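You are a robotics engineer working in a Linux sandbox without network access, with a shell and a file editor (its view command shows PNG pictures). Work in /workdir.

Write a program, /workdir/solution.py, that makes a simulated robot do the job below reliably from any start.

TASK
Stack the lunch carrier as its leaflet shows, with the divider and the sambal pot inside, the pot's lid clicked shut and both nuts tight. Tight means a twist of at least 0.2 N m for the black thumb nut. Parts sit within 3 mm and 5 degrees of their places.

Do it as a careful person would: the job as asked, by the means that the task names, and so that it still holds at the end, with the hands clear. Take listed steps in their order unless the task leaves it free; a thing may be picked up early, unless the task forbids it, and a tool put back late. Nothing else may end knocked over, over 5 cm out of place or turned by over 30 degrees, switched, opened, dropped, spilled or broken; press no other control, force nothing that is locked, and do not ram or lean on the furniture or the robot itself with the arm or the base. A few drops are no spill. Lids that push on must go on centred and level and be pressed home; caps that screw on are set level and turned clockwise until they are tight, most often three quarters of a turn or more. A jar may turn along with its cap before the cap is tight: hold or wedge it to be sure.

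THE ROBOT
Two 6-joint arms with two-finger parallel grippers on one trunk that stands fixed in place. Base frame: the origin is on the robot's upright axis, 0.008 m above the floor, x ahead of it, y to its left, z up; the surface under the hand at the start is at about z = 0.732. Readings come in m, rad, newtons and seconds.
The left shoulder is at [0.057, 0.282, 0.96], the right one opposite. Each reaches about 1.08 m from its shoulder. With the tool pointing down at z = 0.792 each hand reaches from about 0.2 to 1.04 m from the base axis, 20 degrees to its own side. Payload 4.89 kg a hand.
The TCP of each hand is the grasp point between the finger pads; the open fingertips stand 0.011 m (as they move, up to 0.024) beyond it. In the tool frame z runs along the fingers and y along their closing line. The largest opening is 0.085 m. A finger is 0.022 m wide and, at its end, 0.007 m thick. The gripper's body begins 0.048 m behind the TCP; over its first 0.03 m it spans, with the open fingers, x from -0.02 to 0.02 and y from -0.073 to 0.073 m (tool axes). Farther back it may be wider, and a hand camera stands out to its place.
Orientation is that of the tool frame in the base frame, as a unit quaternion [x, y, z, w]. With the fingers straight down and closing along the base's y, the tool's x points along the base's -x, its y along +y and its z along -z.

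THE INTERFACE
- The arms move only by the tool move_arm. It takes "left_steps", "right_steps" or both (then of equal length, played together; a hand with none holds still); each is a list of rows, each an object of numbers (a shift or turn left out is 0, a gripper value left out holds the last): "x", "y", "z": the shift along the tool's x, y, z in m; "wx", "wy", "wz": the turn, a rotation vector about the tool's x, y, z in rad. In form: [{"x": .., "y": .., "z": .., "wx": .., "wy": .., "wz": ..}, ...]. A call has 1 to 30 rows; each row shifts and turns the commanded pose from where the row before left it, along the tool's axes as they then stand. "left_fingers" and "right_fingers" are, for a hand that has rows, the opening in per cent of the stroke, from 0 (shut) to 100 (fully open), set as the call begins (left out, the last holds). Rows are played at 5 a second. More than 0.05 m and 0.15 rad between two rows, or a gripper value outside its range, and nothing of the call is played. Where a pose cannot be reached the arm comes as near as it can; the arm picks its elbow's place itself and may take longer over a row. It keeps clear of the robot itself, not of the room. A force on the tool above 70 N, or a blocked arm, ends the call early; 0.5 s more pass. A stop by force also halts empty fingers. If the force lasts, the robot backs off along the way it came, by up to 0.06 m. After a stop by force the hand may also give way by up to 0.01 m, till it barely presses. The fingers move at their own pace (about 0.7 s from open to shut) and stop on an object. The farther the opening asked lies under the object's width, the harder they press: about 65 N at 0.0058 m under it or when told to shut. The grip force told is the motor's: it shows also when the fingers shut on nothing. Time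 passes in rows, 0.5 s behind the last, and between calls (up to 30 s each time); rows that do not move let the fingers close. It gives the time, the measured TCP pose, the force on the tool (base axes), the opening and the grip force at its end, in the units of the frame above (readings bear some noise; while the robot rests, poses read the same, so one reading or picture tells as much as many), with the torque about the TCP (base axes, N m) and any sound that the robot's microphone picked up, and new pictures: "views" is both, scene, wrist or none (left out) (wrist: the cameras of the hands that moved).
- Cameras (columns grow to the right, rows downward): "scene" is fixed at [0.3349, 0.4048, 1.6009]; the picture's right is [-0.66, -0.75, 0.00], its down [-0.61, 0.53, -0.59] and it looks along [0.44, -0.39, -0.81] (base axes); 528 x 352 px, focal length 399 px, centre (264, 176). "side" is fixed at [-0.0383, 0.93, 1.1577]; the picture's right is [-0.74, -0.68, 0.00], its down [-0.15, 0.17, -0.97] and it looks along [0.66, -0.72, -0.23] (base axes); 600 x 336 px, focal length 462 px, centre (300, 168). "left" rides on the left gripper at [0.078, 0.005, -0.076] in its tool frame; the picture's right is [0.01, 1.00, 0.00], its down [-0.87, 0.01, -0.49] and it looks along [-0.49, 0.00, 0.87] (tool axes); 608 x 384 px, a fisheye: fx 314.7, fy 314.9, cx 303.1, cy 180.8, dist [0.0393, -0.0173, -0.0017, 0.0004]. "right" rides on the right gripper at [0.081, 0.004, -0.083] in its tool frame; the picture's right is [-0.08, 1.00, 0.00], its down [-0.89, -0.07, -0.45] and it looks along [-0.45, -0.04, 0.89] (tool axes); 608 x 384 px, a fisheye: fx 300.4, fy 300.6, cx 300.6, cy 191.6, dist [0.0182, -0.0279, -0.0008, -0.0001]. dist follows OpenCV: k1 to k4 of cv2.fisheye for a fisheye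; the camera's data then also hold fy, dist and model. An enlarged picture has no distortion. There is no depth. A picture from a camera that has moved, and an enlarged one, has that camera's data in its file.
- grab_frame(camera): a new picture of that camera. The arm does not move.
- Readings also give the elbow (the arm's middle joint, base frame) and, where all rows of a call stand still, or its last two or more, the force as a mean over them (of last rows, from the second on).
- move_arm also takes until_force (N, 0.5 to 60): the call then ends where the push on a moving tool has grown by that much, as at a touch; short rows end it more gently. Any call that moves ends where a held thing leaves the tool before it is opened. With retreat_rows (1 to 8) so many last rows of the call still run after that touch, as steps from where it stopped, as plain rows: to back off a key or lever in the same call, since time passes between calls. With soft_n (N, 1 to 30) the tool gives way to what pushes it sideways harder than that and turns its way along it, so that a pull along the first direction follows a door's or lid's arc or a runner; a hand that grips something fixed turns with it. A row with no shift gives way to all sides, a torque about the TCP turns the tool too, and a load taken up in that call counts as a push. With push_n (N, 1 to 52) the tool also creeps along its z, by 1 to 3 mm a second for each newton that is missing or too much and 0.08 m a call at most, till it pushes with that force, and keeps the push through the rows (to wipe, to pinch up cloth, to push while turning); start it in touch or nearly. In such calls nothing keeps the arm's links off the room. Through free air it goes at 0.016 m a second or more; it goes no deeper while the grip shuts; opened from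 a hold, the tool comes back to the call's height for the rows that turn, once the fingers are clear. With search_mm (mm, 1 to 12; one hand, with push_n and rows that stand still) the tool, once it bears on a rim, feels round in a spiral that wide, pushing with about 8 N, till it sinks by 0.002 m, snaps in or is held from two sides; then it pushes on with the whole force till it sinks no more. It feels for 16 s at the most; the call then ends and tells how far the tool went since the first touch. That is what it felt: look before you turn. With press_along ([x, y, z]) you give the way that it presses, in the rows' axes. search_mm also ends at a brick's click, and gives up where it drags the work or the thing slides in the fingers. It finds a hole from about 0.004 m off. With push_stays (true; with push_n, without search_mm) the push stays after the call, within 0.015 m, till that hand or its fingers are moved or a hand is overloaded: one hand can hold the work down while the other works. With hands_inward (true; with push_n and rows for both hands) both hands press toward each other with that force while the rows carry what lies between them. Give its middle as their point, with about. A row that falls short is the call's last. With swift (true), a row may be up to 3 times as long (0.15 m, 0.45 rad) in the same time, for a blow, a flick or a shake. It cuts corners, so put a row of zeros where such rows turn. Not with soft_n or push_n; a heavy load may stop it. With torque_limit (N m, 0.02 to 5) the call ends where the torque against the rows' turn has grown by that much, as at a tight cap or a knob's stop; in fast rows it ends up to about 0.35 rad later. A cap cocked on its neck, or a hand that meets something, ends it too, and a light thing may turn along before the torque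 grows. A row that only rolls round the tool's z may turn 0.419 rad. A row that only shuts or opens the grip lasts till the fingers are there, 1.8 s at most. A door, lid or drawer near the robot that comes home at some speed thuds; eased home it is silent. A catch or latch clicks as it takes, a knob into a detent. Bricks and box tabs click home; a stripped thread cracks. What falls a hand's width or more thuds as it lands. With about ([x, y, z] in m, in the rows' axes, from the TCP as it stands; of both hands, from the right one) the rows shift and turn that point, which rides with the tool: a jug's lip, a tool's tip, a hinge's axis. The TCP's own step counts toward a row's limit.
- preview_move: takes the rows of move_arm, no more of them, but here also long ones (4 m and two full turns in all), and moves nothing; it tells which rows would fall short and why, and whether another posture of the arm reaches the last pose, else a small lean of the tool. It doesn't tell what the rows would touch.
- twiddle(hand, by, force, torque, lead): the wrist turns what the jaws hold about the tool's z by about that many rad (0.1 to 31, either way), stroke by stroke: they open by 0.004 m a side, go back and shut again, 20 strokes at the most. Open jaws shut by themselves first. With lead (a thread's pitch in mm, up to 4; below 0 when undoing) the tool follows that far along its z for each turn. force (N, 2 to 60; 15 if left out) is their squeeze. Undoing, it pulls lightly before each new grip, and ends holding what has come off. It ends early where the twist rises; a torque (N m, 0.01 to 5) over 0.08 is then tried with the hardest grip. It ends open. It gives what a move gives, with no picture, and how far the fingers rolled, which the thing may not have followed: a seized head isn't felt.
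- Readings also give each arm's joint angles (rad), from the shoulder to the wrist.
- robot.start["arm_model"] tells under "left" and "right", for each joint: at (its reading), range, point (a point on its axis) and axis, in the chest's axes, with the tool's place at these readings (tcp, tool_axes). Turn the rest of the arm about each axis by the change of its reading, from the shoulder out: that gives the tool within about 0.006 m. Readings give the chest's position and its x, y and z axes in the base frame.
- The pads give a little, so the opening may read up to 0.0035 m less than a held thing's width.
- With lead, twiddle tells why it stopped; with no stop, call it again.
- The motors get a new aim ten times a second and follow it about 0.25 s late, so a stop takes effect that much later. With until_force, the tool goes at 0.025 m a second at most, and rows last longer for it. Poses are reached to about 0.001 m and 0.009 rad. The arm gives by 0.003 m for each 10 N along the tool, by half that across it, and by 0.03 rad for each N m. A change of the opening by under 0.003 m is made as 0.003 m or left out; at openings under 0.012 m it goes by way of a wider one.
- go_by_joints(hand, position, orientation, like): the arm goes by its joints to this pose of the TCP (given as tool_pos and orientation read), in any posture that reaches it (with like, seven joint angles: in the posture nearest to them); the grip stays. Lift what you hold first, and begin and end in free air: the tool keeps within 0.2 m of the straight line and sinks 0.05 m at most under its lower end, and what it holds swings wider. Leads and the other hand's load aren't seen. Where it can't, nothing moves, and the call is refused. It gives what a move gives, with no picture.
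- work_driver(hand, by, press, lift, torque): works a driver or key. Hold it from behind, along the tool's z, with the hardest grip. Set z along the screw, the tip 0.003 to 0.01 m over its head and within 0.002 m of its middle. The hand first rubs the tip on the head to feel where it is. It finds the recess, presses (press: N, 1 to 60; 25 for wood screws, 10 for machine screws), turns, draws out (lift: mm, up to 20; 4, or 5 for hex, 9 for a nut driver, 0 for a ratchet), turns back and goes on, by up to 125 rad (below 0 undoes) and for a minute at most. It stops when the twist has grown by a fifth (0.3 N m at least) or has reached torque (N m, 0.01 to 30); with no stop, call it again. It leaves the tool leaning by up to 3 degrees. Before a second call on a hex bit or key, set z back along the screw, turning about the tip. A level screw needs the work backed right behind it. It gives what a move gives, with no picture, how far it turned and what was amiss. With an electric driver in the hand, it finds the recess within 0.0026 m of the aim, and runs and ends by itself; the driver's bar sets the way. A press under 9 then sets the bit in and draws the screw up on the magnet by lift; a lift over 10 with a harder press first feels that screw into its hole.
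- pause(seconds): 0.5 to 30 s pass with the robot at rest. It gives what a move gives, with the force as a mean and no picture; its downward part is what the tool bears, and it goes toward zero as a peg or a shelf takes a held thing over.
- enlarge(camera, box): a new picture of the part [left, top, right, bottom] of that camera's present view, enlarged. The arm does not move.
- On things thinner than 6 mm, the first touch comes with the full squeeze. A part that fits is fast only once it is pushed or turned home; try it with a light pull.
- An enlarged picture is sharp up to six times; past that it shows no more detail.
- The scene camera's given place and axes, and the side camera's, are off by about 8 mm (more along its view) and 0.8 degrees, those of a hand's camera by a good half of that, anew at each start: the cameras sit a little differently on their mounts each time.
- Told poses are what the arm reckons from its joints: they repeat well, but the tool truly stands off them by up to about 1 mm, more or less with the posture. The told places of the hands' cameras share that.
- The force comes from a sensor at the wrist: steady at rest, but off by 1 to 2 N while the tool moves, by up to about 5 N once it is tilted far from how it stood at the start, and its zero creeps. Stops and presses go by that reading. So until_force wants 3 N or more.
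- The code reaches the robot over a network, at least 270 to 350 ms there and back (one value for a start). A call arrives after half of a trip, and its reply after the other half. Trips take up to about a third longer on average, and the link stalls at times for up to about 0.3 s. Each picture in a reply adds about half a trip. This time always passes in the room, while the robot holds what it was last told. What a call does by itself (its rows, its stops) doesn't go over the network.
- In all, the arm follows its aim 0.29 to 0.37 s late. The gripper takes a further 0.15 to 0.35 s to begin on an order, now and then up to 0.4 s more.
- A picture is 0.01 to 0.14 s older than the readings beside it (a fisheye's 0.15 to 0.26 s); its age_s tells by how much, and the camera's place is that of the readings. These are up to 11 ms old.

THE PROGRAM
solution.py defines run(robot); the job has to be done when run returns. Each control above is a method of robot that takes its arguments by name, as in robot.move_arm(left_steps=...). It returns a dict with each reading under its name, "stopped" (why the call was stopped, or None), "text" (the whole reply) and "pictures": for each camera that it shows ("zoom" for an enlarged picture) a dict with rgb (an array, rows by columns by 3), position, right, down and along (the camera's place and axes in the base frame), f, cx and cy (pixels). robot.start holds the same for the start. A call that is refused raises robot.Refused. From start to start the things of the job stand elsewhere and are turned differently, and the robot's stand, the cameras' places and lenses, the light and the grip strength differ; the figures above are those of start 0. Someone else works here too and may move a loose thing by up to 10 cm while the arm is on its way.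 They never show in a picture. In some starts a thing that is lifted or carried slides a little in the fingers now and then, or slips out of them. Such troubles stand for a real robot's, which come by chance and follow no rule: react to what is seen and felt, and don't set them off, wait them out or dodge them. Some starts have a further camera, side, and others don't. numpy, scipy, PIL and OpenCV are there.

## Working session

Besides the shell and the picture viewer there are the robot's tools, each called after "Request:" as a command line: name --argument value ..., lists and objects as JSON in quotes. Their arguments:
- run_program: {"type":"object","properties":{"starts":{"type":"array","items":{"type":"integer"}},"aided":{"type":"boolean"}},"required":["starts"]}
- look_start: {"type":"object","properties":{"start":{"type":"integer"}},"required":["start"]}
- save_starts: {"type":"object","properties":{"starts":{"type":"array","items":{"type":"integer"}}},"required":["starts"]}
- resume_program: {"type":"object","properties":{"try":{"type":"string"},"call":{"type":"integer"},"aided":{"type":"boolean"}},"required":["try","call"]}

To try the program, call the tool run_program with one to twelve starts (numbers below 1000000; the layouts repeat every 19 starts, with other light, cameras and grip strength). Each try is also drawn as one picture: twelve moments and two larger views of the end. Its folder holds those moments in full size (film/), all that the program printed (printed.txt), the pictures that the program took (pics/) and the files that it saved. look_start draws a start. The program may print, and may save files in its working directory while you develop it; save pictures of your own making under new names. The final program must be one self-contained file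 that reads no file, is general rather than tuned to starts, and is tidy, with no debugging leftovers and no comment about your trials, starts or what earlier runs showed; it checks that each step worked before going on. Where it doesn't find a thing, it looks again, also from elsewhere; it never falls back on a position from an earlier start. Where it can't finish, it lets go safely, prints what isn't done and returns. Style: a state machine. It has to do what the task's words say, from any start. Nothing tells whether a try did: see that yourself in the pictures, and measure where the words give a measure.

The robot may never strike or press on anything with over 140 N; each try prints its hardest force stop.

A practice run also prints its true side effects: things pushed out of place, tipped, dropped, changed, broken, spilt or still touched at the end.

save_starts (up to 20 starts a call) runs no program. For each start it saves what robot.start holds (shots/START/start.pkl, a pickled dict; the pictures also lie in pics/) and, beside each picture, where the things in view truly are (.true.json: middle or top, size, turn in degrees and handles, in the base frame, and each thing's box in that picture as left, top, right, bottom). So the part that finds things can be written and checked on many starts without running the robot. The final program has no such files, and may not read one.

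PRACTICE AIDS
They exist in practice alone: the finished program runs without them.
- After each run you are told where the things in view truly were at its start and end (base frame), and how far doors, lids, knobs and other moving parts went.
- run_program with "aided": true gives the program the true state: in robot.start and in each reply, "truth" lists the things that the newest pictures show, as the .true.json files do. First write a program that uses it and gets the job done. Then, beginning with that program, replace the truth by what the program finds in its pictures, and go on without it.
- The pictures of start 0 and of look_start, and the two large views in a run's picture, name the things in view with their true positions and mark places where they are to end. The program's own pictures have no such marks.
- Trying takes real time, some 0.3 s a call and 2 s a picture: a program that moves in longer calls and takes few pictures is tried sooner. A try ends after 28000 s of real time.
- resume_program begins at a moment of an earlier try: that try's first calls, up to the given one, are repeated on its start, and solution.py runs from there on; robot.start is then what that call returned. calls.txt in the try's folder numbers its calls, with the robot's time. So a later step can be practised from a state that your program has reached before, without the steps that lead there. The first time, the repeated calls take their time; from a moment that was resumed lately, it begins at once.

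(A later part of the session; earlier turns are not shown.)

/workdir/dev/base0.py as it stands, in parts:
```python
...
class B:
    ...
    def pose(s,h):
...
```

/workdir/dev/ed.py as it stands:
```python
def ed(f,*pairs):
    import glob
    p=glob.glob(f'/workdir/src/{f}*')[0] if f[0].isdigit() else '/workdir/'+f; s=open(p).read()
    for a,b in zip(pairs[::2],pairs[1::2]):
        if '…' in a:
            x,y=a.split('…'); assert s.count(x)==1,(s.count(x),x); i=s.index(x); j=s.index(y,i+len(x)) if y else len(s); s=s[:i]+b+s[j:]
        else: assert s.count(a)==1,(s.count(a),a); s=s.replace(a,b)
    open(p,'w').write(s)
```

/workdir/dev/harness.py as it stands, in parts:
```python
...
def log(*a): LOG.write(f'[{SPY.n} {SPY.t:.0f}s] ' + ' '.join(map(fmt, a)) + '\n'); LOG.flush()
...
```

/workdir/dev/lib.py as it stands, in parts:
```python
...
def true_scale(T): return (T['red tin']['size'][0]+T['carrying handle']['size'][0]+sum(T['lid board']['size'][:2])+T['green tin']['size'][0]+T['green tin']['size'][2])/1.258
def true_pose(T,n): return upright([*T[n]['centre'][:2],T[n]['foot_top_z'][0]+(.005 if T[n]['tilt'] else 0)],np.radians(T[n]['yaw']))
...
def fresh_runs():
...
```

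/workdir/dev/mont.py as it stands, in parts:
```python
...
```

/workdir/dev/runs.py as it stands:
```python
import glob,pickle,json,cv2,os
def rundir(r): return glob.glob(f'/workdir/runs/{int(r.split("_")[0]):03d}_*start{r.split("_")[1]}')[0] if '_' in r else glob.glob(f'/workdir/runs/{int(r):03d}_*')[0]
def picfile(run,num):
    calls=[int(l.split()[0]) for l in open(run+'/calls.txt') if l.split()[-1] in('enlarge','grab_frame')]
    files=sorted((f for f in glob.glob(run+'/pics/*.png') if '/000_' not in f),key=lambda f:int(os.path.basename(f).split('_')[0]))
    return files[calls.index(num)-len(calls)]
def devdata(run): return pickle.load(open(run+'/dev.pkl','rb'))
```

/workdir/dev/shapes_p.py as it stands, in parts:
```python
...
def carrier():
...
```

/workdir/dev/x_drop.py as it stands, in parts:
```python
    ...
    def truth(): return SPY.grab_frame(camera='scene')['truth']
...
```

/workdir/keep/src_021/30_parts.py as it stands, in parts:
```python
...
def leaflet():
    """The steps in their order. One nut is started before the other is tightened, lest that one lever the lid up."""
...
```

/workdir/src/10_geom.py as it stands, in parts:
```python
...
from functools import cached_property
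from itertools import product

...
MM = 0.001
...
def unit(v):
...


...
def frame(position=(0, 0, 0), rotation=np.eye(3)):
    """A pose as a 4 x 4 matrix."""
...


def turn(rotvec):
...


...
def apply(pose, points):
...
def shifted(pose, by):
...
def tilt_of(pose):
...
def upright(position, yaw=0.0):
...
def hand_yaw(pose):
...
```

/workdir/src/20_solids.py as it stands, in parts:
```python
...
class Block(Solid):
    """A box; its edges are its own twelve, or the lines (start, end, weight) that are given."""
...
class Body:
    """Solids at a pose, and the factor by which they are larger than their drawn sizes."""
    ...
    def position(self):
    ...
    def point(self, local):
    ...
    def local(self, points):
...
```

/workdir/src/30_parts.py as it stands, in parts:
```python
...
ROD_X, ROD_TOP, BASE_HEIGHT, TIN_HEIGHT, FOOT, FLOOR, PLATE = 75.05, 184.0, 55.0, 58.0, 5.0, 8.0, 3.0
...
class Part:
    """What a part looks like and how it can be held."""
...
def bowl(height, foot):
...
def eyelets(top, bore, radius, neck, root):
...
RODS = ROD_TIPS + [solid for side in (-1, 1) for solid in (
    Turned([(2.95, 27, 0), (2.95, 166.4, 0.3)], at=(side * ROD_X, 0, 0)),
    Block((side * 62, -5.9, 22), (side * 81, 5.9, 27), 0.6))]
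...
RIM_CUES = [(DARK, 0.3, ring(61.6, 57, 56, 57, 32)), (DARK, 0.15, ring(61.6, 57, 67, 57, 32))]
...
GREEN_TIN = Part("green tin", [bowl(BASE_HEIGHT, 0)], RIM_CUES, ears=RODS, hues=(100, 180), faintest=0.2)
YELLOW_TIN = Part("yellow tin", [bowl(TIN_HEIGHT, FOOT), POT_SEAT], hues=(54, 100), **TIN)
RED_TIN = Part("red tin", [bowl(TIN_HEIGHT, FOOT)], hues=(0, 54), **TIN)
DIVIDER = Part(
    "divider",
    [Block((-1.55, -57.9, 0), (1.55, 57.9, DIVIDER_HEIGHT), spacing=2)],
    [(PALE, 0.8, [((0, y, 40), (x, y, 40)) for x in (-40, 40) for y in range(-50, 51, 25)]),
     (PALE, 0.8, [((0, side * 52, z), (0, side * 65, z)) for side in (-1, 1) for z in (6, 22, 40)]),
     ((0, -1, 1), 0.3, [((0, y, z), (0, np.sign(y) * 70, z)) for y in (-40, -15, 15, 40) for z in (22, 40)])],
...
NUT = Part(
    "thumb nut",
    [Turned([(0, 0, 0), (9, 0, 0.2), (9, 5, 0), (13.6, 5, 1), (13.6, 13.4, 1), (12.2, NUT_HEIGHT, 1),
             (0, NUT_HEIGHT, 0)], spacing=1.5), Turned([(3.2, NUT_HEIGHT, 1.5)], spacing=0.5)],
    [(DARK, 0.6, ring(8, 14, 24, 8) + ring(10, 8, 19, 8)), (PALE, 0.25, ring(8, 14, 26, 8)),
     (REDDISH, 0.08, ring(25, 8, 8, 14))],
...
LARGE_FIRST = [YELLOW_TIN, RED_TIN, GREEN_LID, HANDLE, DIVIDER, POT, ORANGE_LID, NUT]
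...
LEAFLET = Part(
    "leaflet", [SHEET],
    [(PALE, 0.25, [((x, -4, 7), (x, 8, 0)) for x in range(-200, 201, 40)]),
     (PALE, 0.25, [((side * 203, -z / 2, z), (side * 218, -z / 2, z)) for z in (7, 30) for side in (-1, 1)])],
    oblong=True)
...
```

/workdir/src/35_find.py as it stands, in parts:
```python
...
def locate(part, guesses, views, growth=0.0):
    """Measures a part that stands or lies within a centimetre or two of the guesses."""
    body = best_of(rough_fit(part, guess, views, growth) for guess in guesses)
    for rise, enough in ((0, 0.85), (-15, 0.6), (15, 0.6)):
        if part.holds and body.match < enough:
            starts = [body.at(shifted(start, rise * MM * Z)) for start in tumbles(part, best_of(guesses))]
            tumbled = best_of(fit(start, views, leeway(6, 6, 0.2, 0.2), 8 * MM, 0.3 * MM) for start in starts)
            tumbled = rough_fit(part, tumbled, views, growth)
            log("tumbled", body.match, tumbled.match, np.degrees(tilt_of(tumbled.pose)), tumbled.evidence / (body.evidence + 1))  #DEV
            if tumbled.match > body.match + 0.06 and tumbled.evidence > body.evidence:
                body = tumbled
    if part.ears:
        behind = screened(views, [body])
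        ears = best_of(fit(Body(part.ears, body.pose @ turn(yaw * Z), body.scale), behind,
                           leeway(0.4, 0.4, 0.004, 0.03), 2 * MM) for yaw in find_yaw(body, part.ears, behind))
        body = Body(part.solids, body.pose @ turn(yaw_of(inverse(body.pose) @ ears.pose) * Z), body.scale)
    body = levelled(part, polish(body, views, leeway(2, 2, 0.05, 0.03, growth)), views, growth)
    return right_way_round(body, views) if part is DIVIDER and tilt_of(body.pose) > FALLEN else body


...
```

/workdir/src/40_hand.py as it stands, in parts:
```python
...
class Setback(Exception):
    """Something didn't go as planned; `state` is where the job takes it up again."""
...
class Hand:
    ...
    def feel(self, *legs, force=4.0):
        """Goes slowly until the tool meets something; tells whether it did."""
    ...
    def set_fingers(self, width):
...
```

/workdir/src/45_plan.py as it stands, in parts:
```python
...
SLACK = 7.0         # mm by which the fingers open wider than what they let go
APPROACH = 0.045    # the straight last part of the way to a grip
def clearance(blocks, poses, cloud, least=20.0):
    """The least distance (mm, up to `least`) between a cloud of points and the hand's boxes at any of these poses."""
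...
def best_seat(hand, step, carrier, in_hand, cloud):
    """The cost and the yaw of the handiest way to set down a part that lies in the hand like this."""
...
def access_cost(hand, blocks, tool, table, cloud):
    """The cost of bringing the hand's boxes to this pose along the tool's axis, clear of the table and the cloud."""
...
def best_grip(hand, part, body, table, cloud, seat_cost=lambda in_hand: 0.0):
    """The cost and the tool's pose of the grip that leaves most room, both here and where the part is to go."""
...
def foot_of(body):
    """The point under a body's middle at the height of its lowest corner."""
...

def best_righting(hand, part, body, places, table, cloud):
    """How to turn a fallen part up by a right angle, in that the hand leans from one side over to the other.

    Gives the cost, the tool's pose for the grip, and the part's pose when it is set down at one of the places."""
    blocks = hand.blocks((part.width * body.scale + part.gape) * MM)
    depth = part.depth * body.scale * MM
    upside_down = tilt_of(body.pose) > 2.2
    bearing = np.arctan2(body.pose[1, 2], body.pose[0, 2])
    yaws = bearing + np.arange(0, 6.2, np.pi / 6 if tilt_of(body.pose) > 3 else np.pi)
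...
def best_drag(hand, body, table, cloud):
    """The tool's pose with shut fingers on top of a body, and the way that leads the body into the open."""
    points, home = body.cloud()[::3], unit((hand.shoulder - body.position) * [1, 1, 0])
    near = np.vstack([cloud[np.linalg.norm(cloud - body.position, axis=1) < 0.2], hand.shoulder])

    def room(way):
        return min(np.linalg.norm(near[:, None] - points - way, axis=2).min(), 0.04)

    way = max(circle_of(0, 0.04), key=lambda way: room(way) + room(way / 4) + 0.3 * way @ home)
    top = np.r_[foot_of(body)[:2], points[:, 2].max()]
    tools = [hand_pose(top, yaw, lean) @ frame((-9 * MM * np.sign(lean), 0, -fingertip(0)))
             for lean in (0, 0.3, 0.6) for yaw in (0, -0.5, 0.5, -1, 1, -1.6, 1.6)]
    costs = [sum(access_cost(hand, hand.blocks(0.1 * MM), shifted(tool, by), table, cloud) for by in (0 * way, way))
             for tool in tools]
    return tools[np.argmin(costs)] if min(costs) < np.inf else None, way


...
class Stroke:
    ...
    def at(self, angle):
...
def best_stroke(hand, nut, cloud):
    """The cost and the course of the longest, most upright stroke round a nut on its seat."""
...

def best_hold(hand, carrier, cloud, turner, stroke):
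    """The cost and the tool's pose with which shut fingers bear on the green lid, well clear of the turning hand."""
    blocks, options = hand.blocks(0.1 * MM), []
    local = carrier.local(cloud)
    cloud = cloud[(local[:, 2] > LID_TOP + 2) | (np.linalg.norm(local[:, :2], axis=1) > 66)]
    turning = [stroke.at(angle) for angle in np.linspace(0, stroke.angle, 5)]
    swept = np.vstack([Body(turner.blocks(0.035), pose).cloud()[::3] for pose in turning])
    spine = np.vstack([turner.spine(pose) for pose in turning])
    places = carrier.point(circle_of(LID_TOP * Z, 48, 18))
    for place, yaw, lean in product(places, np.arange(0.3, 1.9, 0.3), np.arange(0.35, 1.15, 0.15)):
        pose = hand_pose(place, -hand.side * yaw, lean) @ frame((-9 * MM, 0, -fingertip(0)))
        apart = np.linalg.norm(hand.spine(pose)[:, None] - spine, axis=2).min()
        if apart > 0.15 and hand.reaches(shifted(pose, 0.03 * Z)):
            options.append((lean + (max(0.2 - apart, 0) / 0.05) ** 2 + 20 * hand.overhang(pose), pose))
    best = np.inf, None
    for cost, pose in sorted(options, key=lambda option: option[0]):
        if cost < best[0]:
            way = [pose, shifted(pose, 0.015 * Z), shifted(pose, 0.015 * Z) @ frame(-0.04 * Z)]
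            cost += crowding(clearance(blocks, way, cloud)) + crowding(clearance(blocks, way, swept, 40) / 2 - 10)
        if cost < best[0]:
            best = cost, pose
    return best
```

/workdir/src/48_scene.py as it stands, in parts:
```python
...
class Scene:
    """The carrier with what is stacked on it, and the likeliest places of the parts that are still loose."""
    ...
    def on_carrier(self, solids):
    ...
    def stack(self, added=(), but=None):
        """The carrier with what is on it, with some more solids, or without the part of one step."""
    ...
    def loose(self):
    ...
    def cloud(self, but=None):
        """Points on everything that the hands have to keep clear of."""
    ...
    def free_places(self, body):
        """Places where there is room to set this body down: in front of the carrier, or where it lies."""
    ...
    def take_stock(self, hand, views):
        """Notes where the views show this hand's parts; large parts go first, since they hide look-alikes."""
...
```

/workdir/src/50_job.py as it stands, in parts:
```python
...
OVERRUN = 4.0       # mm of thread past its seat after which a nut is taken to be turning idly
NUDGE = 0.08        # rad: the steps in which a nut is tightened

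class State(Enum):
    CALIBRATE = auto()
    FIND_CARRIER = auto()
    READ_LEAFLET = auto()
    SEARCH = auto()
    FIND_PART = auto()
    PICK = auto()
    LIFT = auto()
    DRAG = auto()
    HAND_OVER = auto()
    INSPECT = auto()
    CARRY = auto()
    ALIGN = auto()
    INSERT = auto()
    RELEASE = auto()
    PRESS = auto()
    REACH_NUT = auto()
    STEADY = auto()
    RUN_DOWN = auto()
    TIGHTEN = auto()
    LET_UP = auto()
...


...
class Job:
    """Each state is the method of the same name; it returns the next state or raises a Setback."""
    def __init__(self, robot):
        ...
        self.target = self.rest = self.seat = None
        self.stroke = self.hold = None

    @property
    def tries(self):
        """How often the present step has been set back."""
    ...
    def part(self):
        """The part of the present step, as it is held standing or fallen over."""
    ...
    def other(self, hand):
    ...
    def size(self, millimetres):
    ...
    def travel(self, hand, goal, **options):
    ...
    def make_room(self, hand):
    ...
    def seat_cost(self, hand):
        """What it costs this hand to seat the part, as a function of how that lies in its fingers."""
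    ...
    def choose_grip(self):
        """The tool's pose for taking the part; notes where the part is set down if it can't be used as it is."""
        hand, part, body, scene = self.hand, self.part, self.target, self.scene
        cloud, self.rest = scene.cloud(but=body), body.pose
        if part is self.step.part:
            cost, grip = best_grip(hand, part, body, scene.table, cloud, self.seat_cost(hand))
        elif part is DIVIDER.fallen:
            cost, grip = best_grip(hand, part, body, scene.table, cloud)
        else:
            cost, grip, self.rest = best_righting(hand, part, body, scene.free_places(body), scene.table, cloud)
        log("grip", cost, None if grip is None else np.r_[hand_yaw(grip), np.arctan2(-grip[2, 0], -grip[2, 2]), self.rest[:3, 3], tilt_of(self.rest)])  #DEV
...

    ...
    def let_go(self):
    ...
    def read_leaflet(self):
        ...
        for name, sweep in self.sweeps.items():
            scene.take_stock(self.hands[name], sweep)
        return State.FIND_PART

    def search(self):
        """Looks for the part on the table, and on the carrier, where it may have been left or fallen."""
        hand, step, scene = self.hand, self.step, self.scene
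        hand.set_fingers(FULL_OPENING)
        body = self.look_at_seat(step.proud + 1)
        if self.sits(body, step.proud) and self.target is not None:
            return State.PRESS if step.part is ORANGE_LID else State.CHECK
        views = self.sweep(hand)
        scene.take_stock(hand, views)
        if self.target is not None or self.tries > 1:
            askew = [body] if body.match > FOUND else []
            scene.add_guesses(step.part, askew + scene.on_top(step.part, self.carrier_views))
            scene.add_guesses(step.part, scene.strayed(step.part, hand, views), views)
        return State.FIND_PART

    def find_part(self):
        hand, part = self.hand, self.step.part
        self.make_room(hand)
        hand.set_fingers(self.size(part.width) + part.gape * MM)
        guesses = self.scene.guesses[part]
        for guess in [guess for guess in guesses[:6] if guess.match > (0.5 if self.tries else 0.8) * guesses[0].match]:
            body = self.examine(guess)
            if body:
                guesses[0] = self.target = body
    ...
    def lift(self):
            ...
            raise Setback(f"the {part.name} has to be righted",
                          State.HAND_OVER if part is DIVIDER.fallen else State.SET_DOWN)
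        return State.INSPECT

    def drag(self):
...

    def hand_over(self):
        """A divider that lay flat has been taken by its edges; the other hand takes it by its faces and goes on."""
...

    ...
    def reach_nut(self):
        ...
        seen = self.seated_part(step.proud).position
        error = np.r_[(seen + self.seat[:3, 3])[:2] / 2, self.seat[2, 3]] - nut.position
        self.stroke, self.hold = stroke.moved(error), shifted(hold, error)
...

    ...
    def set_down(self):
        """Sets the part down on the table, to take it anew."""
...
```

```bash
cd /workdir && . dev/env && cat > dev/sb <<'E'
#!/bin/bash
# sb RUN START 'setback regex' [before] [after]
grep -B${4:-8} -A${5:-0} "SETBACK.*$3" $(ls -d /workdir/runs/$(printf %03d $1)_*start$2)/log.txt | sed -E "s/move_arm //; s/_steps//; s/'(left|right)_fingers'/f/; s/ +/ /g; s/[',]//g; s/ T\[[^]]*\]//; s/ cpu [0-9]+//" | cut -c1-${W:-140}
E
chmod +x dev/sb; dev/sb 23 57 'stopped 6' 7 0; dev/sb 23 57 'missed' 9 7;  dev/sb 23 68 'missed' 9 7; dev/sb 23 74 'fingers' 12 10; dev/sb 23 68 'handle' 8 0
```

```text
[68 147s] N11 host1 m 0.74 [781.25 53.74 732.12] yaw 17.54 tilt 0.00 moved=[-0.01 -0.1 -0. ]
[68 147s] ===== INSERT divider
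[69 150s] . {right: 4} [791.7 22.9 839.4] F[0.2 0.1 0.1] o2.8 g45.4 
[70 154s] . {right: 20 until_force: 4.0} [791.2 23.5 791.5] F[-0.3 0.1 0.8] o2.8 g45.3 {stopped: "stopped in row 17 (right hand): the force 
[70 154s] inserted 6.07 [ -0.32 -0.66 5.83 -10.61 -0.45 -1.81]
[71 154s] N12 stopped m 0.00 [781.37 54.57 741.98] yaw -162.61 tilt 0.61 
[72 158s] . {right: 13} [790.4 23.8 846. ] F[0.1 -0.2 -0.3] o2.8 g45.5 
[72 158s] SETBACK the divider was stopped 6 mm over its seat
[285 616s] N86 part m 0.85 [ 729.91 -376.18 732.98] yaw -0.02 tilt 0.00 likeness=0.95 found=True
[285 616s] ===== PICK thumb nut
[285 616s] grip 0.02 [-0. -0. 0.73 -0.38 0.73 0. ]
[286 619s] . {right: 4} [ 729.9 -376.7 806.4] F[-0.4 0.1 0.4] o40.3 g0.1 
[287 619s] N87 near m 0.86 [ 729.64 -376.46 733.01] yaw -0.02 tilt 0.00 moved=[-0.27 -0.28 0.03]
[288 622s] . {right: 9 until_force: 4.0} [ 730. -376.2 761.4] F[-0.2 -0.1 0.2] o40.3 g0.1 
[289 624s] . {right: 1 f: 0.0} [ 730. -376.1 761.6] F[0.1 -0.2 0.5] o0.0 g35.5 
[290 626s] . {right: 1 f: 38.5} [ 730. -376.1 761.7] F[-0.1 0.0 0.3] o32.8 g0.1 
[291 628s] . {right: 3} [ 730.1 -376.1 784.9] F[0.1 -0.2 -0.2] o32.8 g0.1 
[291 628s] SETBACK the fingers missed the thumb nut
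[291 628s] ===== FIND_PART thumb nut
[292 629s] . {right: 1 f: 47.91} [ 730.1 -376.1 784.7] F[-0.1 -0.1 -0.2] o40.9 g0.0 
[293 631s] . {right: 4} [ 740.1 -339.8 873. ] F[-0.7 -0.4 -0.1] o40.9 g0.0 
[295 634s] . {right: 5} [ 754.9 -242. 832.1] F[-0.3 -0.5 0.2] o40.9 g0.2 
[296 634s] tumbled 0.12 0.02 99.20 0.13
[296 634s] tumbled 0.12 0.02 98.63 0.17
[296 634s] tumbled 0.12 0.03 103.01 0.22
[320 699s] N86 part m 0.85 [ 856.05 -374.37 757.73] yaw -0.01 tilt 0.00 likeness=0.95 found=True
[320 699s] ===== PICK thumb nut
[320 699s] grip 0.17 [-0. 0.15 0.86 -0.37 0.76 0. ]
[321 704s] . {right: 5} [ 846.4 -374.9 832.6] F[-0.3 -0.1 0.6] o43.2 g0.1 
[322 704s] N87 near m 0.82 [ 855.95 -374.77 757.69] yaw -0.01 tilt 0.00 moved=[-0.1 -0.4 -0.04]
[323 708s] . {right: 10 until_force: 4.0} [ 853.8 -374.7 787. ] F[-0.4 0.1 0.5] o43.2 g0.0 
[324 710s] . {right: 1 f: 0.0} [ 853.9 -374.8 786.8] F[-0.6 0.2 0.5] o0.0 g32.5 
[325 711s] . {right: 1 f: 41.05} [ 853.9 -374.8 786.8] F[0.0 0.0 0.6] o34.9 g0.1 
[326 713s] . {right: 4} [ 850.5 -375.1 811.5] F[-0.4 -0.6 -0.3] o34.9 g0.0 
[326 713s] SETBACK the fingers missed the thumb nut
[326 713s] ===== FIND_PART thumb nut
[327 715s] . {right: 1 f: 50.46} [ 850.5 -375.1 811.4] F[-0.7 -0.7 -0.2] o42.9 g0.1 
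[328 717s] . {right: 4} [ 858.5 -340.2 896.7] F[-0.3 -0.6 0.5] o42.9 g0.1 
[330 719s] . {right: 5} [ 874.2 -239.4 855.6] F[-0.4 -0.8 0.6] o42.9 g0.0 
[331 719s] tumbled 0.07 0.18 63.49 3.39
[331 719s] tumbled 0.18 0.30 41.52 2.03
[331 719s] tumbled 0.30 0.19 63.72 0.49
[212 456s] ===== LIFT green lid
[213 459s] . {right: 7} [ 726.3 -211.1 837.2] F[-0.2 -0.8 -0.9] o23.1 g89.9 
[214 459s] N58 load m 0.69 [ 726.22 -210.98 800.94] yaw 110.49 tilt 0.50 d=[ 0.19 0.18 0.2 -0.33 -6.75 -2.36]
[214 459s] ===== INSPECT green lid
[214 459s] ===== CARRY green lid
[214 459s] seat 0.01 0.00
[215 464s] . {right: 12} [ 747.1 -145.1 1006.5] F[-0.5 0.0 -2.2] o23.1 g89.6 
[217 467s] . {right: 7} [ 757.6 1.8 1056.9] F[0.2 -0.7 -1.6] o23.1 g89.3 
[218 467s] N59 stack m 0.66 [715.33 9.07 742.51] yaw 73.07 tilt 0.00 
[218 467s] seat 0.01 0.00
[218 467s] ===== ALIGN green lid
[219 467s] N60 load m 0.37 [ 757.74 1.72 1022.7 ] yaw 72.34 tilt 2.84 d=[ 1.26 -0.56 -2.03 -11.99 -46.94 12.7 ]
[219 467s] SETBACK the green lid isnt in the fingers as it should be
[219 467s] ===== SET_DOWN green lid
[220 475s] . {right: 16} [ 724. -210.3 837.8] F[-0.5 -0.7 -0.7] o23.1 g89.7 
[221 479s] . {right: 17 until_force: 4.0} [ 726.4 -211.3 792.5] F[0.0 -1.1 0.5] o23.1 g89.9 {stopped: "stopped in row 17 (right hand): the f
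[222 482s] . {right: 1 f: 34.52} [ 726.3 -211.2 792.5] F[-0.1 -1.0 0.0] o29.6 g0.0 
[223 483s] . {right: 4} [ 726.2 -210.9 820.3] F[-0.4 -0.3 -0.4] o29.6 g0.0 
[223 483s] ===== FIND_PART green lid
[224 485s] . {right: 1 f: 43.93} [ 726.3 -210.9 820.4] F[-0.2 -0.1 -0.6] o37.6 g0.0 
[225 488s] . {right: 5} [ 737.8 -263.2 883.9] F[-0.6 -0.8 -0.3] o37.6 g0.0 
[227 490s] . {right: 5} [ 736.9 -148. 884.1] F[-0.1 -1.0 0.1] o37.6 g0.1 
[228 490s] tumbled 0.71 0.71 0.22 1.00
[270 572s] ===== FIND_PART handle
[271 578s] . {right: 1 f: 38.95} [ 841.5 -120.1 1054.4] F[-0.5 -0.1 0.2] o32.6 g0.0 
[272 581s] . {right: 6} [ 849.1 -211. 892.6] F[-0.8 -0.5 0.1] o32.6 g0.0 
[274 583s] . {right: 5} [ 880. -328.4 900.1] F[-0.2 -0.2 0.0] o32.6 g0.0 
[275 583s] tumbled 0.14 0.20 80.08 1.49
[275 583s] tumbled 0.20 0.22 31.83 1.03
[275 583s] tumbled 0.20 0.22 79.95 1.05
[275 583s] N73 part m 0.20 [ 821.36 -274.12 792.32] yaw 117.65 tilt 80.05 likeness=0.29 found=False
[275 583s] SETBACK the handle isnt where it was seen
```

```bash
cd /workdir && . dev/env; cat > dev/t_mc.py <<'E'
from lib import *
class R: start=pickle.load(open('shots/0/start.pkl','rb'))
H={n:Hand(R,n) for n in('left','right')}
BR=[[x for x in devdata(r)['states'].values()][-1]['hands'] for r in list(fresh_runs().values())[-12:]]
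rng=np.random.default_rng(int(sys.argv[1]))
for it in range(int(sys.argv[2])):
    b=BR[rng.integers(len(BR))]
    for n in H: H[n].bracket=b[n]['bracket']
    x,y,yaw,s=rng.uniform(.76,.86) if it%3 else rng.uniform(.58,.76),rng.uniform(-.09,.12),rng.uniform(-1.57,1.57)*(.5 if it%2 else 1),rng.uniform(.92,1.075)
    sc=Scene();sc.carrier=Body(GREEN_TIN.solids,upright((x,y,.74),yaw),s);line=f'{x:.2f} {y:5.2f} {np.degrees(yaw):4.0f} {s:.2f}'
    while sc.to_do:
        step=sc.to_do[0];cloud=sc.stack().cloud()
        if step.action=='fit':
            cs=[]
            for h in (H[step.hand],H['left' if step.hand=='right' else 'right']):
                body=Body(step.part.solids,upright((.6,.3*h.side,.74),rng.uniform(0,6.3)),s)
                cs.append(best_grip(h,step.part,body,.74,cloud,lambda ih:best_seat(h,step,sc.carrier,ih,cloud)[0])[0])
                if cs[0]<1.2: break
            line+=' '+'/'.join(f'{c:.1f}' for c in cs)
        elif step.action=='tighten':
            pl=[]
            for h,o in (H.values(),list(H.values())[::-1]):
                c,st=best_stroke(h,Body(NUT.solids,frame(sc.carrier.point(step.seat)),s),sc.stack(but=step).cloud())
                pl.append(f'{c:.1f}+{best_hold(o,sc.carrier,cloud,h,st)[0]:.1f}' if st else '-')
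            line+=' ['+' '.join(pl)+']'
        sc.done.append(sc.to_do.pop(0))
    print(line,flush=True)
E
time timeout 570 python dev/t_mc.py 0 36
```

```text
0.63 -0.08  -87 1.05 0.2 0.2 0.6 0.3 0.1 0.0 0.1 0.1 0.1 [0.6+0.7 0.6+inf] [0.6+inf 0.6+0.7]
0.83 -0.05   33 1.00 0.4 0.0 0.7 0.4 0.1 0.1 0.1 0.0 0.3 [0.6+inf 0.6+0.8] [- 1.6+1.4]
0.83  0.05   34 0.98 2.7/0.3 0.0 1.0 0.4 0.0 0.4 0.2 0.0 0.8 [0.6+inf 0.6+0.8] [1.6+1.0 -]
0.69 -0.02  -10 1.06 0.3 0.0 0.6 0.3 0.1 0.1 0.0 0.0 0.0 [0.5+1.0 0.5+1.9] [0.6+0.8 0.6+0.8]
0.81  0.08  -48 0.93 0.6 0.1 1.5/0.8 0.5 0.1 0.2 1.7/0.1 0.1 0.4 [0.5+0.8 1.2+inf] [1.0+1.5 1.9+0.5]
0.85  0.00   41 1.00 0.7 0.1 0.9 0.4 0.0 0.3 0.2 0.0 1.9/0.5 [0.6+inf 0.6+0.8] [- -]
0.71  0.11  -69 1.03 0.3 0.1 0.6 0.3 0.1 0.1 0.1 0.1 0.1 [0.6+0.8 0.6+inf] [0.6+2.1 0.6+1.0]
0.84  0.01  -24 1.04 0.6 0.3 0.9 0.4 0.1 0.3 0.4 0.0 0.9 [0.5+0.8 0.5+inf] [- -]
0.76  0.07    2 1.06 0.4 0.1 0.6 0.3 0.0 0.2 0.0 0.0 0.2 [0.5+1.2 0.5+1.1] [0.6+0.8 -]
0.74 -0.04  -34 0.96 0.4 0.0 0.8 0.4 0.1 0.1 0.1 0.0 0.0 [0.6+0.9 0.6+inf] [1.0+1.1 0.6+1.0]
0.82  0.03   63 0.94 0.6 0.1 1.5/0.8 0.4 0.1 0.3 0.2 0.1 0.5 [0.6+inf 0.6+0.8] [0.6+1.0 -]
0.79  0.06   40 0.94 0.5 0.0 0.8 0.4 0.0 0.2 0.1 0.1 0.5 [0.5+inf 0.5+0.9] [0.6+1.0 -]
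0.74  0.02  -28 1.07 0.2 0.1 0.6 0.3 0.1 0.2 0.0 0.0 0.0 [0.5+0.7 0.5+inf] [0.5+0.8 0.5+0.8]
0.78 -0.06   15 1.03 0.3 0.0 0.6 0.3 0.0 0.1 0.0 0.0 0.1 [0.5+3.2 0.5+1.0] [- 0.9+1.0]
0.82 -0.09   49 1.07 0.2 0.1 0.6 0.3 0.1 0.1 0.1 0.0 0.2 [1.5+3.4 0.5+0.7] [2.1+0.5 1.3+1.3]
0.67  0.07  -29 0.98 0.4 0.1 0.7 0.4 0.1 0.2 0.0 0.0 0.0 [0.6+0.9 0.6+inf] [0.6+1.0 0.6+1.0]
0.77 -0.08   66 1.02 0.4 0.1 0.7 0.3 0.2 0.1 0.1 0.1 0.1 [1.4+inf 0.5+0.7] [0.6+1.0 0.6+1.9]
0.82 -0.05   28 1.00 0.5 0.1 0.7 0.4 0.0 0.1 0.0 0.0 0.1 [0.6+inf 0.6+0.9] [- 1.5+2.1]
0.73 -0.01  -31 1.07 0.2 0.0 0.6 0.3 0.0 0.1 0.1 0.0 0.0 [0.5+0.7 0.5+inf] [0.9+1.1 0.6+0.8]
0.84 -0.04  -12 0.98 0.5 0.2 0.7 0.4 0.3 0.1 0.0 0.0 0.4 [0.6+1.1 0.6+3.3] [- -]
0.84 -0.00   86 1.07 0.3 0.3 1.2 0.4 0.2 0.1 0.5 0.1 0.5 [- 0.5+0.7] [0.6+0.8 -]
0.60 -0.01  -38 0.99 0.4 0.0 0.7 0.4 0.0 0.1 0.1 0.0 0.0 [0.6+0.8 0.6+inf] [0.6+1.1 0.6+0.8]
0.83  0.03   59 1.00 0.3 0.1 0.9 0.4 0.1 0.1 0.2 0.1 1.9/0.1 [0.6+inf 0.6+0.8] [0.6+0.9 -]
0.79 -0.05   33 1.01 0.5 0.0 0.7 0.4 0.1 0.1 0.1 0.0 0.1 [0.6+inf 0.6+0.8] [2.2+0.4 0.9+1.1]
0.62  0.02  -86 0.95 0.4 0.2 0.8 0.4 0.1 0.1 0.2 0.1 0.1 [0.6+0.8 0.6+inf] [0.6+inf 0.6+0.8]
0.82 -0.07  -23 1.01 0.4 0.1 0.7 0.4 0.1 0.1 0.1 0.0 0.1 [0.6+0.9 0.6+inf] [- 1.0+1.0]
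0.79 -0.04   58 1.01 0.4 0.2 0.7 0.4 0.1 0.0 0.1 0.1 0.2 [0.6+inf 0.6+0.8] [0.6+0.9 1.0+1.5]
0.65 -0.04   22 1.02 0.3 0.0 0.7 0.4 0.0 0.2 0.1 0.0 0.0 [0.5+inf 0.5+0.9] [0.6+0.9 0.6+1.0]
0.84 -0.01   -6 1.05 0.5 0.2 0.9 0.4 0.1 0.3 0.2 0.0 0.7 [0.5+1.1 0.5+1.6] [- -]
0.80 -0.01  -27 1.07 0.3 0.0 0.6 0.3 0.1 0.1 0.1 0.0 0.1 [0.5+0.8 0.5+inf] [- 1.6+1.0]
0.76  0.03   87 1.05 0.2 0.2 0.6 0.3 0.1 0.0 0.3 0.1 0.2 [0.5+inf 0.5+0.7] [0.6+1.0 0.9+inf]
0.81  0.05   23 0.94 0.7 0.0 1.6/0.8 0.4 0.1 0.3 0.1 0.0 0.5 [0.5+inf 0.5+1.1] [1.0+1.1 -]
0.83 -0.05   85 1.02 0.3 0.2 0.7 0.4 0.3 0.0 0.2 0.1 0.3 [- 0.6+0.8] [0.6+0.8 1.6+inf]
0.65  0.03    6 1.07 0.3 0.1 0.6 0.3 0.0 0.1 0.0 0.0 0.0 [0.5+1.4 0.5+1.1] [0.5+0.8 0.5+0.8]
0.77  0.02   57 0.95 0.4 0.1 0.8 0.4 0.2 0.0 0.1 0.1 0.2 [0.6+inf 0.6+0.8] [0.6+1.0 1.1+1.8]
0.80  0.03    3 0.98 0.5 0.1 0.7 0.4 0.0 0.2 0.1 0.0 1.0 [0.6+1.9 0.6+1.5] [1.0+1.1 -]
real	2m55.754s
user	2m55.248s
sys	0m0.144s
```

```bash
cd /workdir && ls runs/022_start56/film; python -c "
import cv2;print(cv2.imread('runs/022_start56/film.png').shape)"
```

```text
00_0s.png
01_43s.png
02_112s.png
03_167s.png
04_240s.png
05_373s.png
06_518s.png
07_796s.png
08_932s.png
09_1089s.png
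10_1344s.png
11_1496s.png
(1000, 1280, 3)
```

View /workdir/runs/022_start56/film.png

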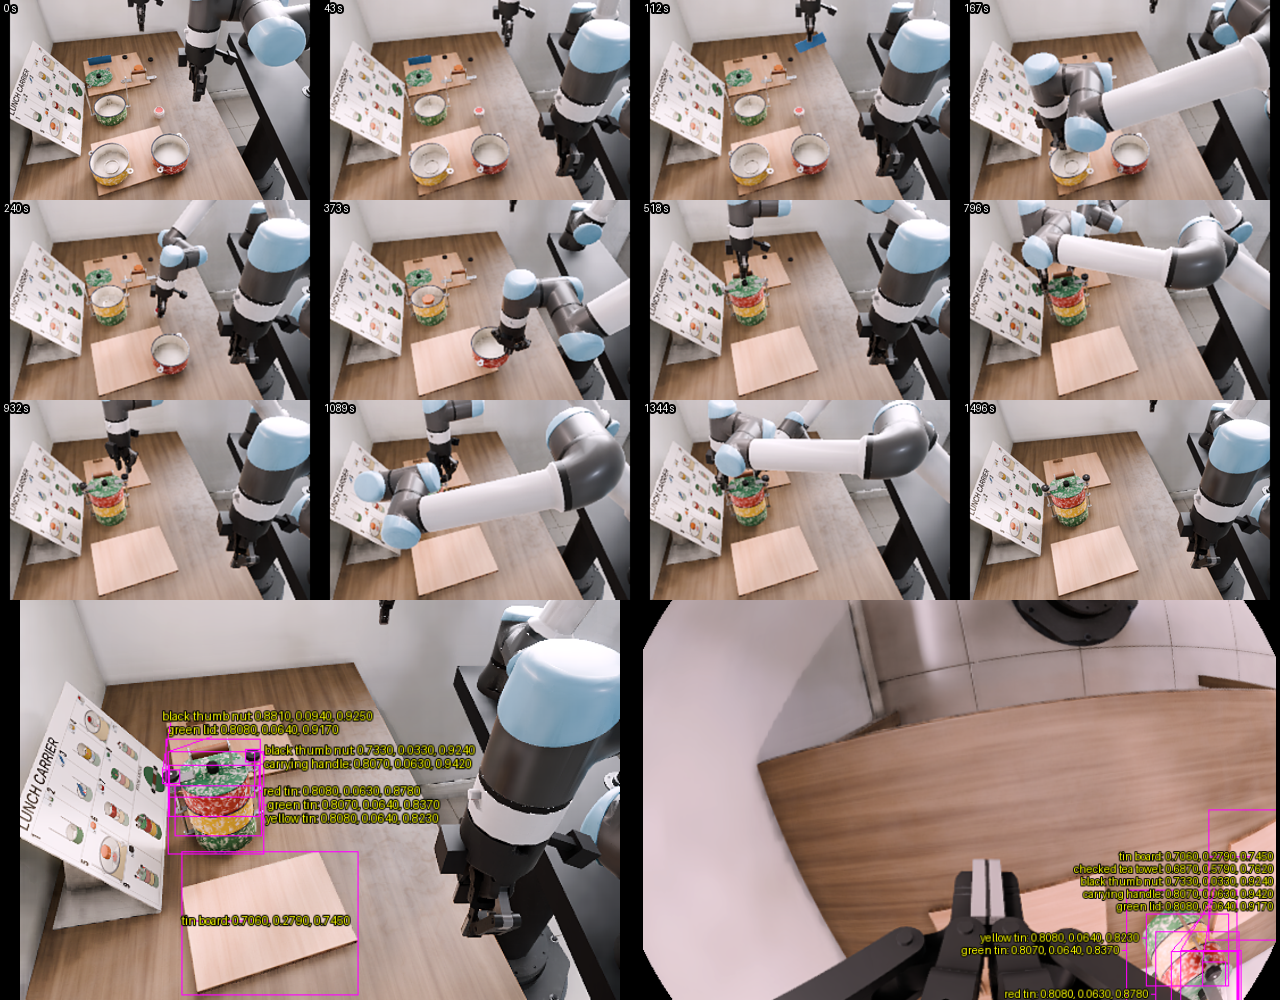

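```bash
cd /workdir && . dev/env && python - <<'E'
from ed import ed
ed('10','from itertools import product','from itertools import permutations, product')
ed('45','''def best_righting(''','''def best_relay(giver, taker, part, body, places, table, cloud, seat_cost):
    """How one hand sets a part down for the other: the cost, the tool's pose for the grip, and the part's new pose."""
    blocks = giver.blocks((part.width * body.scale + SLACK) * MM)
    cost, grip = best_grip(giver, part, body, table, cloud)
    best = np.inf, None, None
    for way in (place - foot_of(body) for place in places if cost < np.inf):
        rest = shifted(body.pose, way)
        total = (cost + access_cost(giver, blocks, shifted(grip, way), table, cloud)
                 + best_grip(taker, part, body.at(rest), table, cloud, seat_cost)[0])
        if total < best[0]:
            best = total, grip, rest
    return best


def best_righting(''',
'''    points, home = body.cloud()[::3], unit((hand.shoulder - body.position) * [1, 1, 0])
''','''    points, home = body.cloud()[::3], unit([0.52, 0.15 * hand.side, body.position[2]] - body.position)
''',
'''def best_hold(hand, carrier, cloud, turner, stroke):''','''def best_hold(hand, carrier, cloud, turner, stroke):''')
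open('src/45_plan.py','a').write('''

def best_turning(hands, stack, seat):
    """How the nut on this seat is turned: the cost, the turning hand's name, its stroke, and the other's hold."""
    nut, cloud = Body(NUT.solids, frame(stack.point(seat)), stack.scale), stack.cloud()
    best = np.inf, None, None, None
    for turner, holder in permutations(hands):
        cost, stroke = best_stroke(turner, nut, cloud)
        if cost < best[0]:
            more, hold = best_hold(holder, stack, cloud, turner, stroke)
            if cost + more < best[0]:
                best = cost + more, turner.name, stroke, hold
    return best
''')
ed('50','''NUDGE = 0.08 ''','''RELAY = 1.5         # what it costs, in the planners' terms, to set a part down for the other hand
STRAINED = 2.4      # the cost of turning a nut past which the carrier is drawn nearer
NUDGE = 0.08 ''',
'''    SEARCH = auto()
''','''    DRAW_NEAR = auto()
    SEARCH = auto()
''',
'''    HAND_OVER = auto()
''','''    PASS_ON = auto()
    HAND_OVER = auto()
''',
'''        self.stroke = self.hold = None

''','''        self.stroke = self.hold = None
        self.relayed = False

''',
'''        cloud, self.rest = scene.cloud(but=body), body.pose
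        if part is self.step.part:
            cost, grip = best_grip(hand, part, body, scene.table, cloud, self.seat_cost(hand))
''','''        cloud, places, other = scene.cloud(but=body), scene.free_places(body), self.other(hand)
        self.rest, self.relayed = body.pose, False
        if part is self.step.part:
            cost, grip = best_grip(hand, part, body, scene.table, cloud, self.seat_cost(hand))
            if cost > RELAY:
                relay = best_relay(hand, other, part, body, places, scene.table, cloud, self.seat_cost(other))
                log("relay", cost, relay[0])  #DEV
                if relay[0] + RELAY < cost:
                    (cost, grip, self.rest), self.relayed = relay, True
''',
'''best_righting(hand, part, body, scene.free_places(body), scene.table, cloud)''','''best_righting(hand, part, body, places, scene.table, cloud)''',
'''            scene.take_stock(self.hands[name], sweep)
        return State.FIND_PART
''','''            scene.take_stock(self.hands[name], sweep)
        return State.DRAW_NEAR

    def draw_near(self):
        """Slides the green tin a little toward the robot if the nut on its far rod would be hard to turn."""
        hand, scene, tin = self.hand, self.scene, self.scene.carrier
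        stack = scene.stack(solid for step in scene.to_do if step.part is not NUT for solid in step.solids)
        far = max((step.seat for step in scene.to_do if step.part is NUT), key=lambda seat: tin.point(seat)[0])
        cloud = np.vstack([body.cloud() for body in [scene.leaflet] + scene.loose()])
        ways = [-by * X for by in (0.035, 0.025, 0.015) if clearance([BERTH], [shifted(tin.pose, -by * X)], cloud) > 0]
        log("turning", best_turning(self.hands.values(), stack, far)[:2], ways[:1])  #DEV
        if not ways or best_turning(self.hands.values(), stack, far)[0] < STRAINED:
            return State.FIND_PART
        _, grip = best_grip(hand, GREEN_TIN, tin, scene.table, np.vstack([cloud, scene.on_carrier(RODS).cloud()]))
        if grip is None:
            raise Setback("there is no room to take the green tin", State.FIND_PART)
        self.make_room(hand)
        self.travel(hand, grip @ frame(-APPROACH * Z), width=self.size(GREEN_TIN.width) + GREEN_TIN.gape * MM)
        if hand.feel((grip, 5 * MM)) or not hand.grip(self.size(GREEN_TIN.width), GREEN_TIN.squeezes):
            self.let_go()
            raise Setback("the fingers missed the green tin", State.FIND_CARRIER)
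        hand.feel((shifted(hand.pose, ways[0]), 3 * MM), force=10.0)
        scene.carrier = tin.at(shifted(tin.pose, (hand.pose - grip)[:3, 3] * [1, 1, 0]))
        self.let_go()
        return State.FIND_PART
''',
'''                          State.HAND_OVER if part is DIVIDER.fallen else State.SET_DOWN)
        return State.INSPECT
''','''                          State.HAND_OVER if part is DIVIDER.fallen else State.SET_DOWN)
        return State.PASS_ON if self.relayed else State.INSPECT
''',
'''    def hand_over(self):''','''    def pass_on(self):
        """Sets the part down for the other hand, which gets at its seat better."""
        self.set_down()
        self.step.hand = self.other(self.hand).name
        return State.FIND_PART

    def hand_over(self):''',
'''        step, scene, plans = self.step, self.scene, []…        hand = self.hand
        hand.set_fingers(self.size(NUT.width) + SLACK * MM)
        seen''','''        step, stack = self.step, self.scene.stack(but=self.step)
        _, turner, stroke, hold = best_turning(self.hands.values(), stack, step.seat)
        if turner is None:
            raise Setback("there is no room to turn the nut", State.FIND_CARRIER)
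        step.hand = turner
''',
'''self.seat[2, 3]] - nut.position''','''self.seat[2, 3]] - stack.point(step.seat)''')
ed('30','''TIN = dict(cues=RIM_CUES…YELLOW_TIN = ''','''BERTH = Block((-95, -80, 0), (95, 80, ROD_TOP))     # the room that the carrier needs on the table
TIN = dict(cues=RIM_CUES, faintest=0.2, width=3.6, depth=11,
           holds=[(apply(turn(yaw * Z), (0, side * 61.4, 47)), yaw, abs(np.sin(yaw))) for side in (-1, 1)
                  for yaw in np.radians([0, 15, -15, 30, -30, 180, 195, 165, 210, 150])])
TIN_EARS = eyelets(43.9, 4.0, 9.5, 6.0, 62.0)

GREEN_TIN = Part("green tin", [bowl(BASE_HEIGHT, 0)], ears=RODS, hues=(100, 180), **TIN)
''',
'POT_SEAT], hues','POT_SEAT], ears=TIN_EARS, hues','FOOT)], hues=(0, 54)','FOOT)], ears=TIN_EARS, hues=(0, 54)')
ed('35','if part.holds and body.match < enough:','if part in LARGE_FIRST and body.match < enough:')
E
grep -n '\.holds' src/*.py; sed -n 100,112p src/30_parts.py; python dev/fake.py 8 | tail -c 200
cat > /tmp/a.py <<'E'
from lib import *
TT=json.load(open('dev/truth.json'))
class R: start=pickle.load(open('shots/0/start.pkl','rb'))
H={n:Hand(R,n) for n in('left','right')}
for L in sorted(TT,key=int):
    T=TT[L];sc=Scene();sc.carrier=tin=Body(GREEN_TIN.solids,true_pose(T,'green tin'),true_scale(T))
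    stack = sc.stack(solid for step in sc.to_do if step.part is not NUT for solid in step.solids)
    o=[]
    for st in sc.to_do[-2:]:
        c,n,s,h=best_turning(H.values(),stack,st.seat);o.append(f'x{tin.point(st.seat)[0]:.2f} {c:.2f} {n} l{s.lean} a{s.angle:.2f}')
    print(L,*o,sep=' | ')
E
python /tmp/a.py
```

```text
src/45_plan.py:84:    for index, (middle, yaw, cost) in enumerate(part.holds):
src/45_plan.py:148:        middle = body.point(part.holds[0][0])
RIM_CUES = [(DARK, 0.3, ring(61.6, 57, 56, 57, 32)), (DARK, 0.15, ring(61.6, 57, 67, 57, 32))]
BERTH = Block((-95, -80, 0), (95, 80, ROD_TOP))     # the room that the carrier needs on the table
TIN = dict(cues=RIM_CUES, faintest=0.2, width=3.6, depth=11,
           holds=[(apply(turn(yaw * Z), (0, side * 61.4, 47)), yaw, abs(np.sin(yaw))) for side in (-1, 1)
                  for yaw in np.radians([0, 15, -15, 30, -30, 180, 195, 165, 210, 150])])
TIN_EARS = eyelets(43.9, 4.0, 9.5, 6.0, 62.0)

GREEN_TIN = Part("green tin", [bowl(BASE_HEIGHT, 0)], ears=RODS, hues=(100, 180), **TIN)
YELLOW_TIN = Part("yellow tin", [bowl(TIN_HEIGHT, FOOT), POT_SEAT], ears=TIN_EARS, hues=(54, 100), **TIN)
RED_TIN = Part("red tin", [bowl(TIN_HEIGHT, FOOT)], ears=TIN_EARS, hues=(0, 54), **TIN)
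DIVIDER = Part(
    "divider",
    [Block((-1.55, -57.9, 0), (1.55, 57.9, DIVIDER_HEIGHT), spacing=2)],
INSERT RELEASE CHECK REACH_NUT STEADY RUN_DOWN LET_UP CHECK REACH_NUT STEADY RUN_DOWN TIGHTEN LET_UP CHECK REACH_NUT STEADY RUN_DOWN TIGHTEN LET_UP CHECK FINISH 164
0 | x0.85 1.54 left l0 a1.20 | x0.71 1.66 right l0 a1.27
1 | x0.64 1.58 left l0 a1.12 | x0.61 1.36 right l0 a1.27
2 | x0.79 1.38 left l0 a1.27 | x0.75 1.20 right l0 a1.35
3 | x0.66 1.30 left l0 a1.27 | x0.73 1.49 right l0 a1.27
4 | x0.70 1.57 right l0 a1.27 | x0.85 1.42 left l0 a1.27
5 | x0.74 1.20 right l0 a1.35 | x0.75 1.33 left l0 a1.35
6 | x0.86 1.39 right l0 a1.27 | x0.71 1.58 left l0 a1.27
7 | x0.68 1.36 left l0 a1.27 | x0.66 1.18 right l0 a1.35
8 | x0.66 1.52 right l0 a1.27 | x0.79 1.51 left l0 a1.27
9 | x0.81 1.36 left l0 a1.27 | x0.65 1.63 right l0 a1.35
10 | x0.71 1.28 right l0 a1.50 | x0.79 1.48 left l0 a1.35
11 | x0.78 1.27 left l0 a1.35 | x0.88 2.43 right l0.1 a0.45
12 | x0.73 1.18 right l0 a1.35 | x0.74 1.33 left l0 a1.35
13 | x0.80 1.54 left l0 a1.20 | x0.73 1.36 right l0 a1.27
14 | x0.60 1.36 left l0 a1.27 | x0.63 1.58 right l0 a1.12
15 | x0.78 1.39 right l0 a1.20 | x0.84 1.54 left l0 a1.20
16 | x0.78 1.39 right l0 a1.20 | x0.77 1.36 left l0 a1.27
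17 | x0.74 1.36 left l0 a1.27 | x0.69 1.18 right l0 a1.35
18 | x0.89 2.51 left l0.2 a0.67 | x0.74 1.42 right l0 a1.35
```

```bash
cd /workdir && . dev/env && python - <<'E'
from ed import ed
ed('50','STRAINED = 2.4','STRAINED = 2.2','(0.035, 0.025, 0.015)','(0.03, 0.02)',
'''        _, grip = best_grip(hand, GREEN_TIN, tin, scene.table, np.vstack([cloud, scene.on_carrier(RODS).cloud()]))
''','''        rods_and_slots = scene.on_carrier(RODS + DIVIDER.solids).cloud()
        _, grip = best_grip(hand, GREEN_TIN, tin, scene.table, np.vstack([cloud, rods_and_slots]))
        log("tin grip", _, None if grip is None else (tin.local(grip[:3, 3]), hand_yaw(grip), np.pi - tilt_of(grip)))  #DEV
''')
E
cat > /tmp/a.py <<'E'
from lib import *
import lib
lib.log=lambda *a:print(*a)
class R: start=pickle.load(open('shots/0/start.pkl','rb'))
def job(run,call):
    S=devdata(run)['states'];S=S[call] if call else [s for k,s in sorted(S.items()) if s['state']=='PICK'][0]
    j=Job(R);sc=j.scene;sc.carrier=Body(GREEN_TIN.solids,*S['carrier'][:2]);sc.leaflet=Body(LEAFLET.solids,*S['leaflet'][:2])
    sc.done,sc.to_do=sc.to_do[:S['done']],sc.to_do[S['done']:]
    sc.guesses={p:[Body(p.solids,*b[:2]) for b in S['guesses'][p.name]] for p in LARGE_FIRST}
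    for n,h in j.hands.items(): h.bracket=S['hands'][n]['bracket']
    j.target=sc.guesses[j.step.part][0];return j
j=job('runs/023_start75',289);t=time.time();j.choose_grip();print(j.relayed,time.time()-t)
for s in (75,68,57):
    j=job(f'runs/023_start{s}',0)
    try: print(j.draw_near())
    except AttributeError as e: print(e)
for yaw in (-.6,-.3,0,.3,.6):
    j=job('runs/023_start75',0);j.scene.carrier.pose=upright((.85,.05,.74),yaw);j.scene.leaflet.pose=shifted(j.scene.leaflet.pose,.04*X)
    try: print(j.draw_near())
    except AttributeError as e: pass
E
python /tmp/a.py
```

```text
relay inf 0.12548951586571738
grip 0.12548951586571738 [0.   0.   0.5  0.06 0.74 0.  ]
True 1.9980769157409668
turning (np.float64(2.15040924333098), 'left') [array([-0.03, -0.  , -0.  ])]
State.FIND_PART
turning (np.float64(2.428571428571429), 'right') []
State.FIND_PART
turning (np.float64(1.5382352941176471), 'left') []
State.FIND_PART
turning (inf, None) [array([-0.03, -0.  , -0.  ])]
tin grip 0.5221547830612344 (array([ 30.7 , -53.17,  59.28]), np.float64(-0.07640122440170119), np.float64(0.0))
turning (inf, None) [array([-0.03, -0.  , -0.  ])]
tin grip 0.5248043389827733 (array([ 30.7 , -53.17,  59.28]), np.float64(0.2235987755982988), np.float64(1.4901161193847656e-08))
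turning (inf, None) [array([-0.03, -0.  , -0.  ])]
tin grip 0.6433314384069463 (array([ 28.96, -54.18,  60.28]), np.float64(0.5235987755982988), np.float64(0.15000000000000036))
turning (inf, None) [array([-0.03, -0.  , -0.  ])]
tin grip 0.6252786220896139 (array([-30.7 ,  53.17,  59.28]), np.float64(0.8235987755982989), np.float64(1.4901161193847656e-08))
turning (inf, None) [array([-0.03, -0.  , -0.  ])]
tin grip 0.6603281780111633 (array([-30.7 ,  53.17,  59.28]), np.float64(1.1235987755982988), np.float64(0.0))
```

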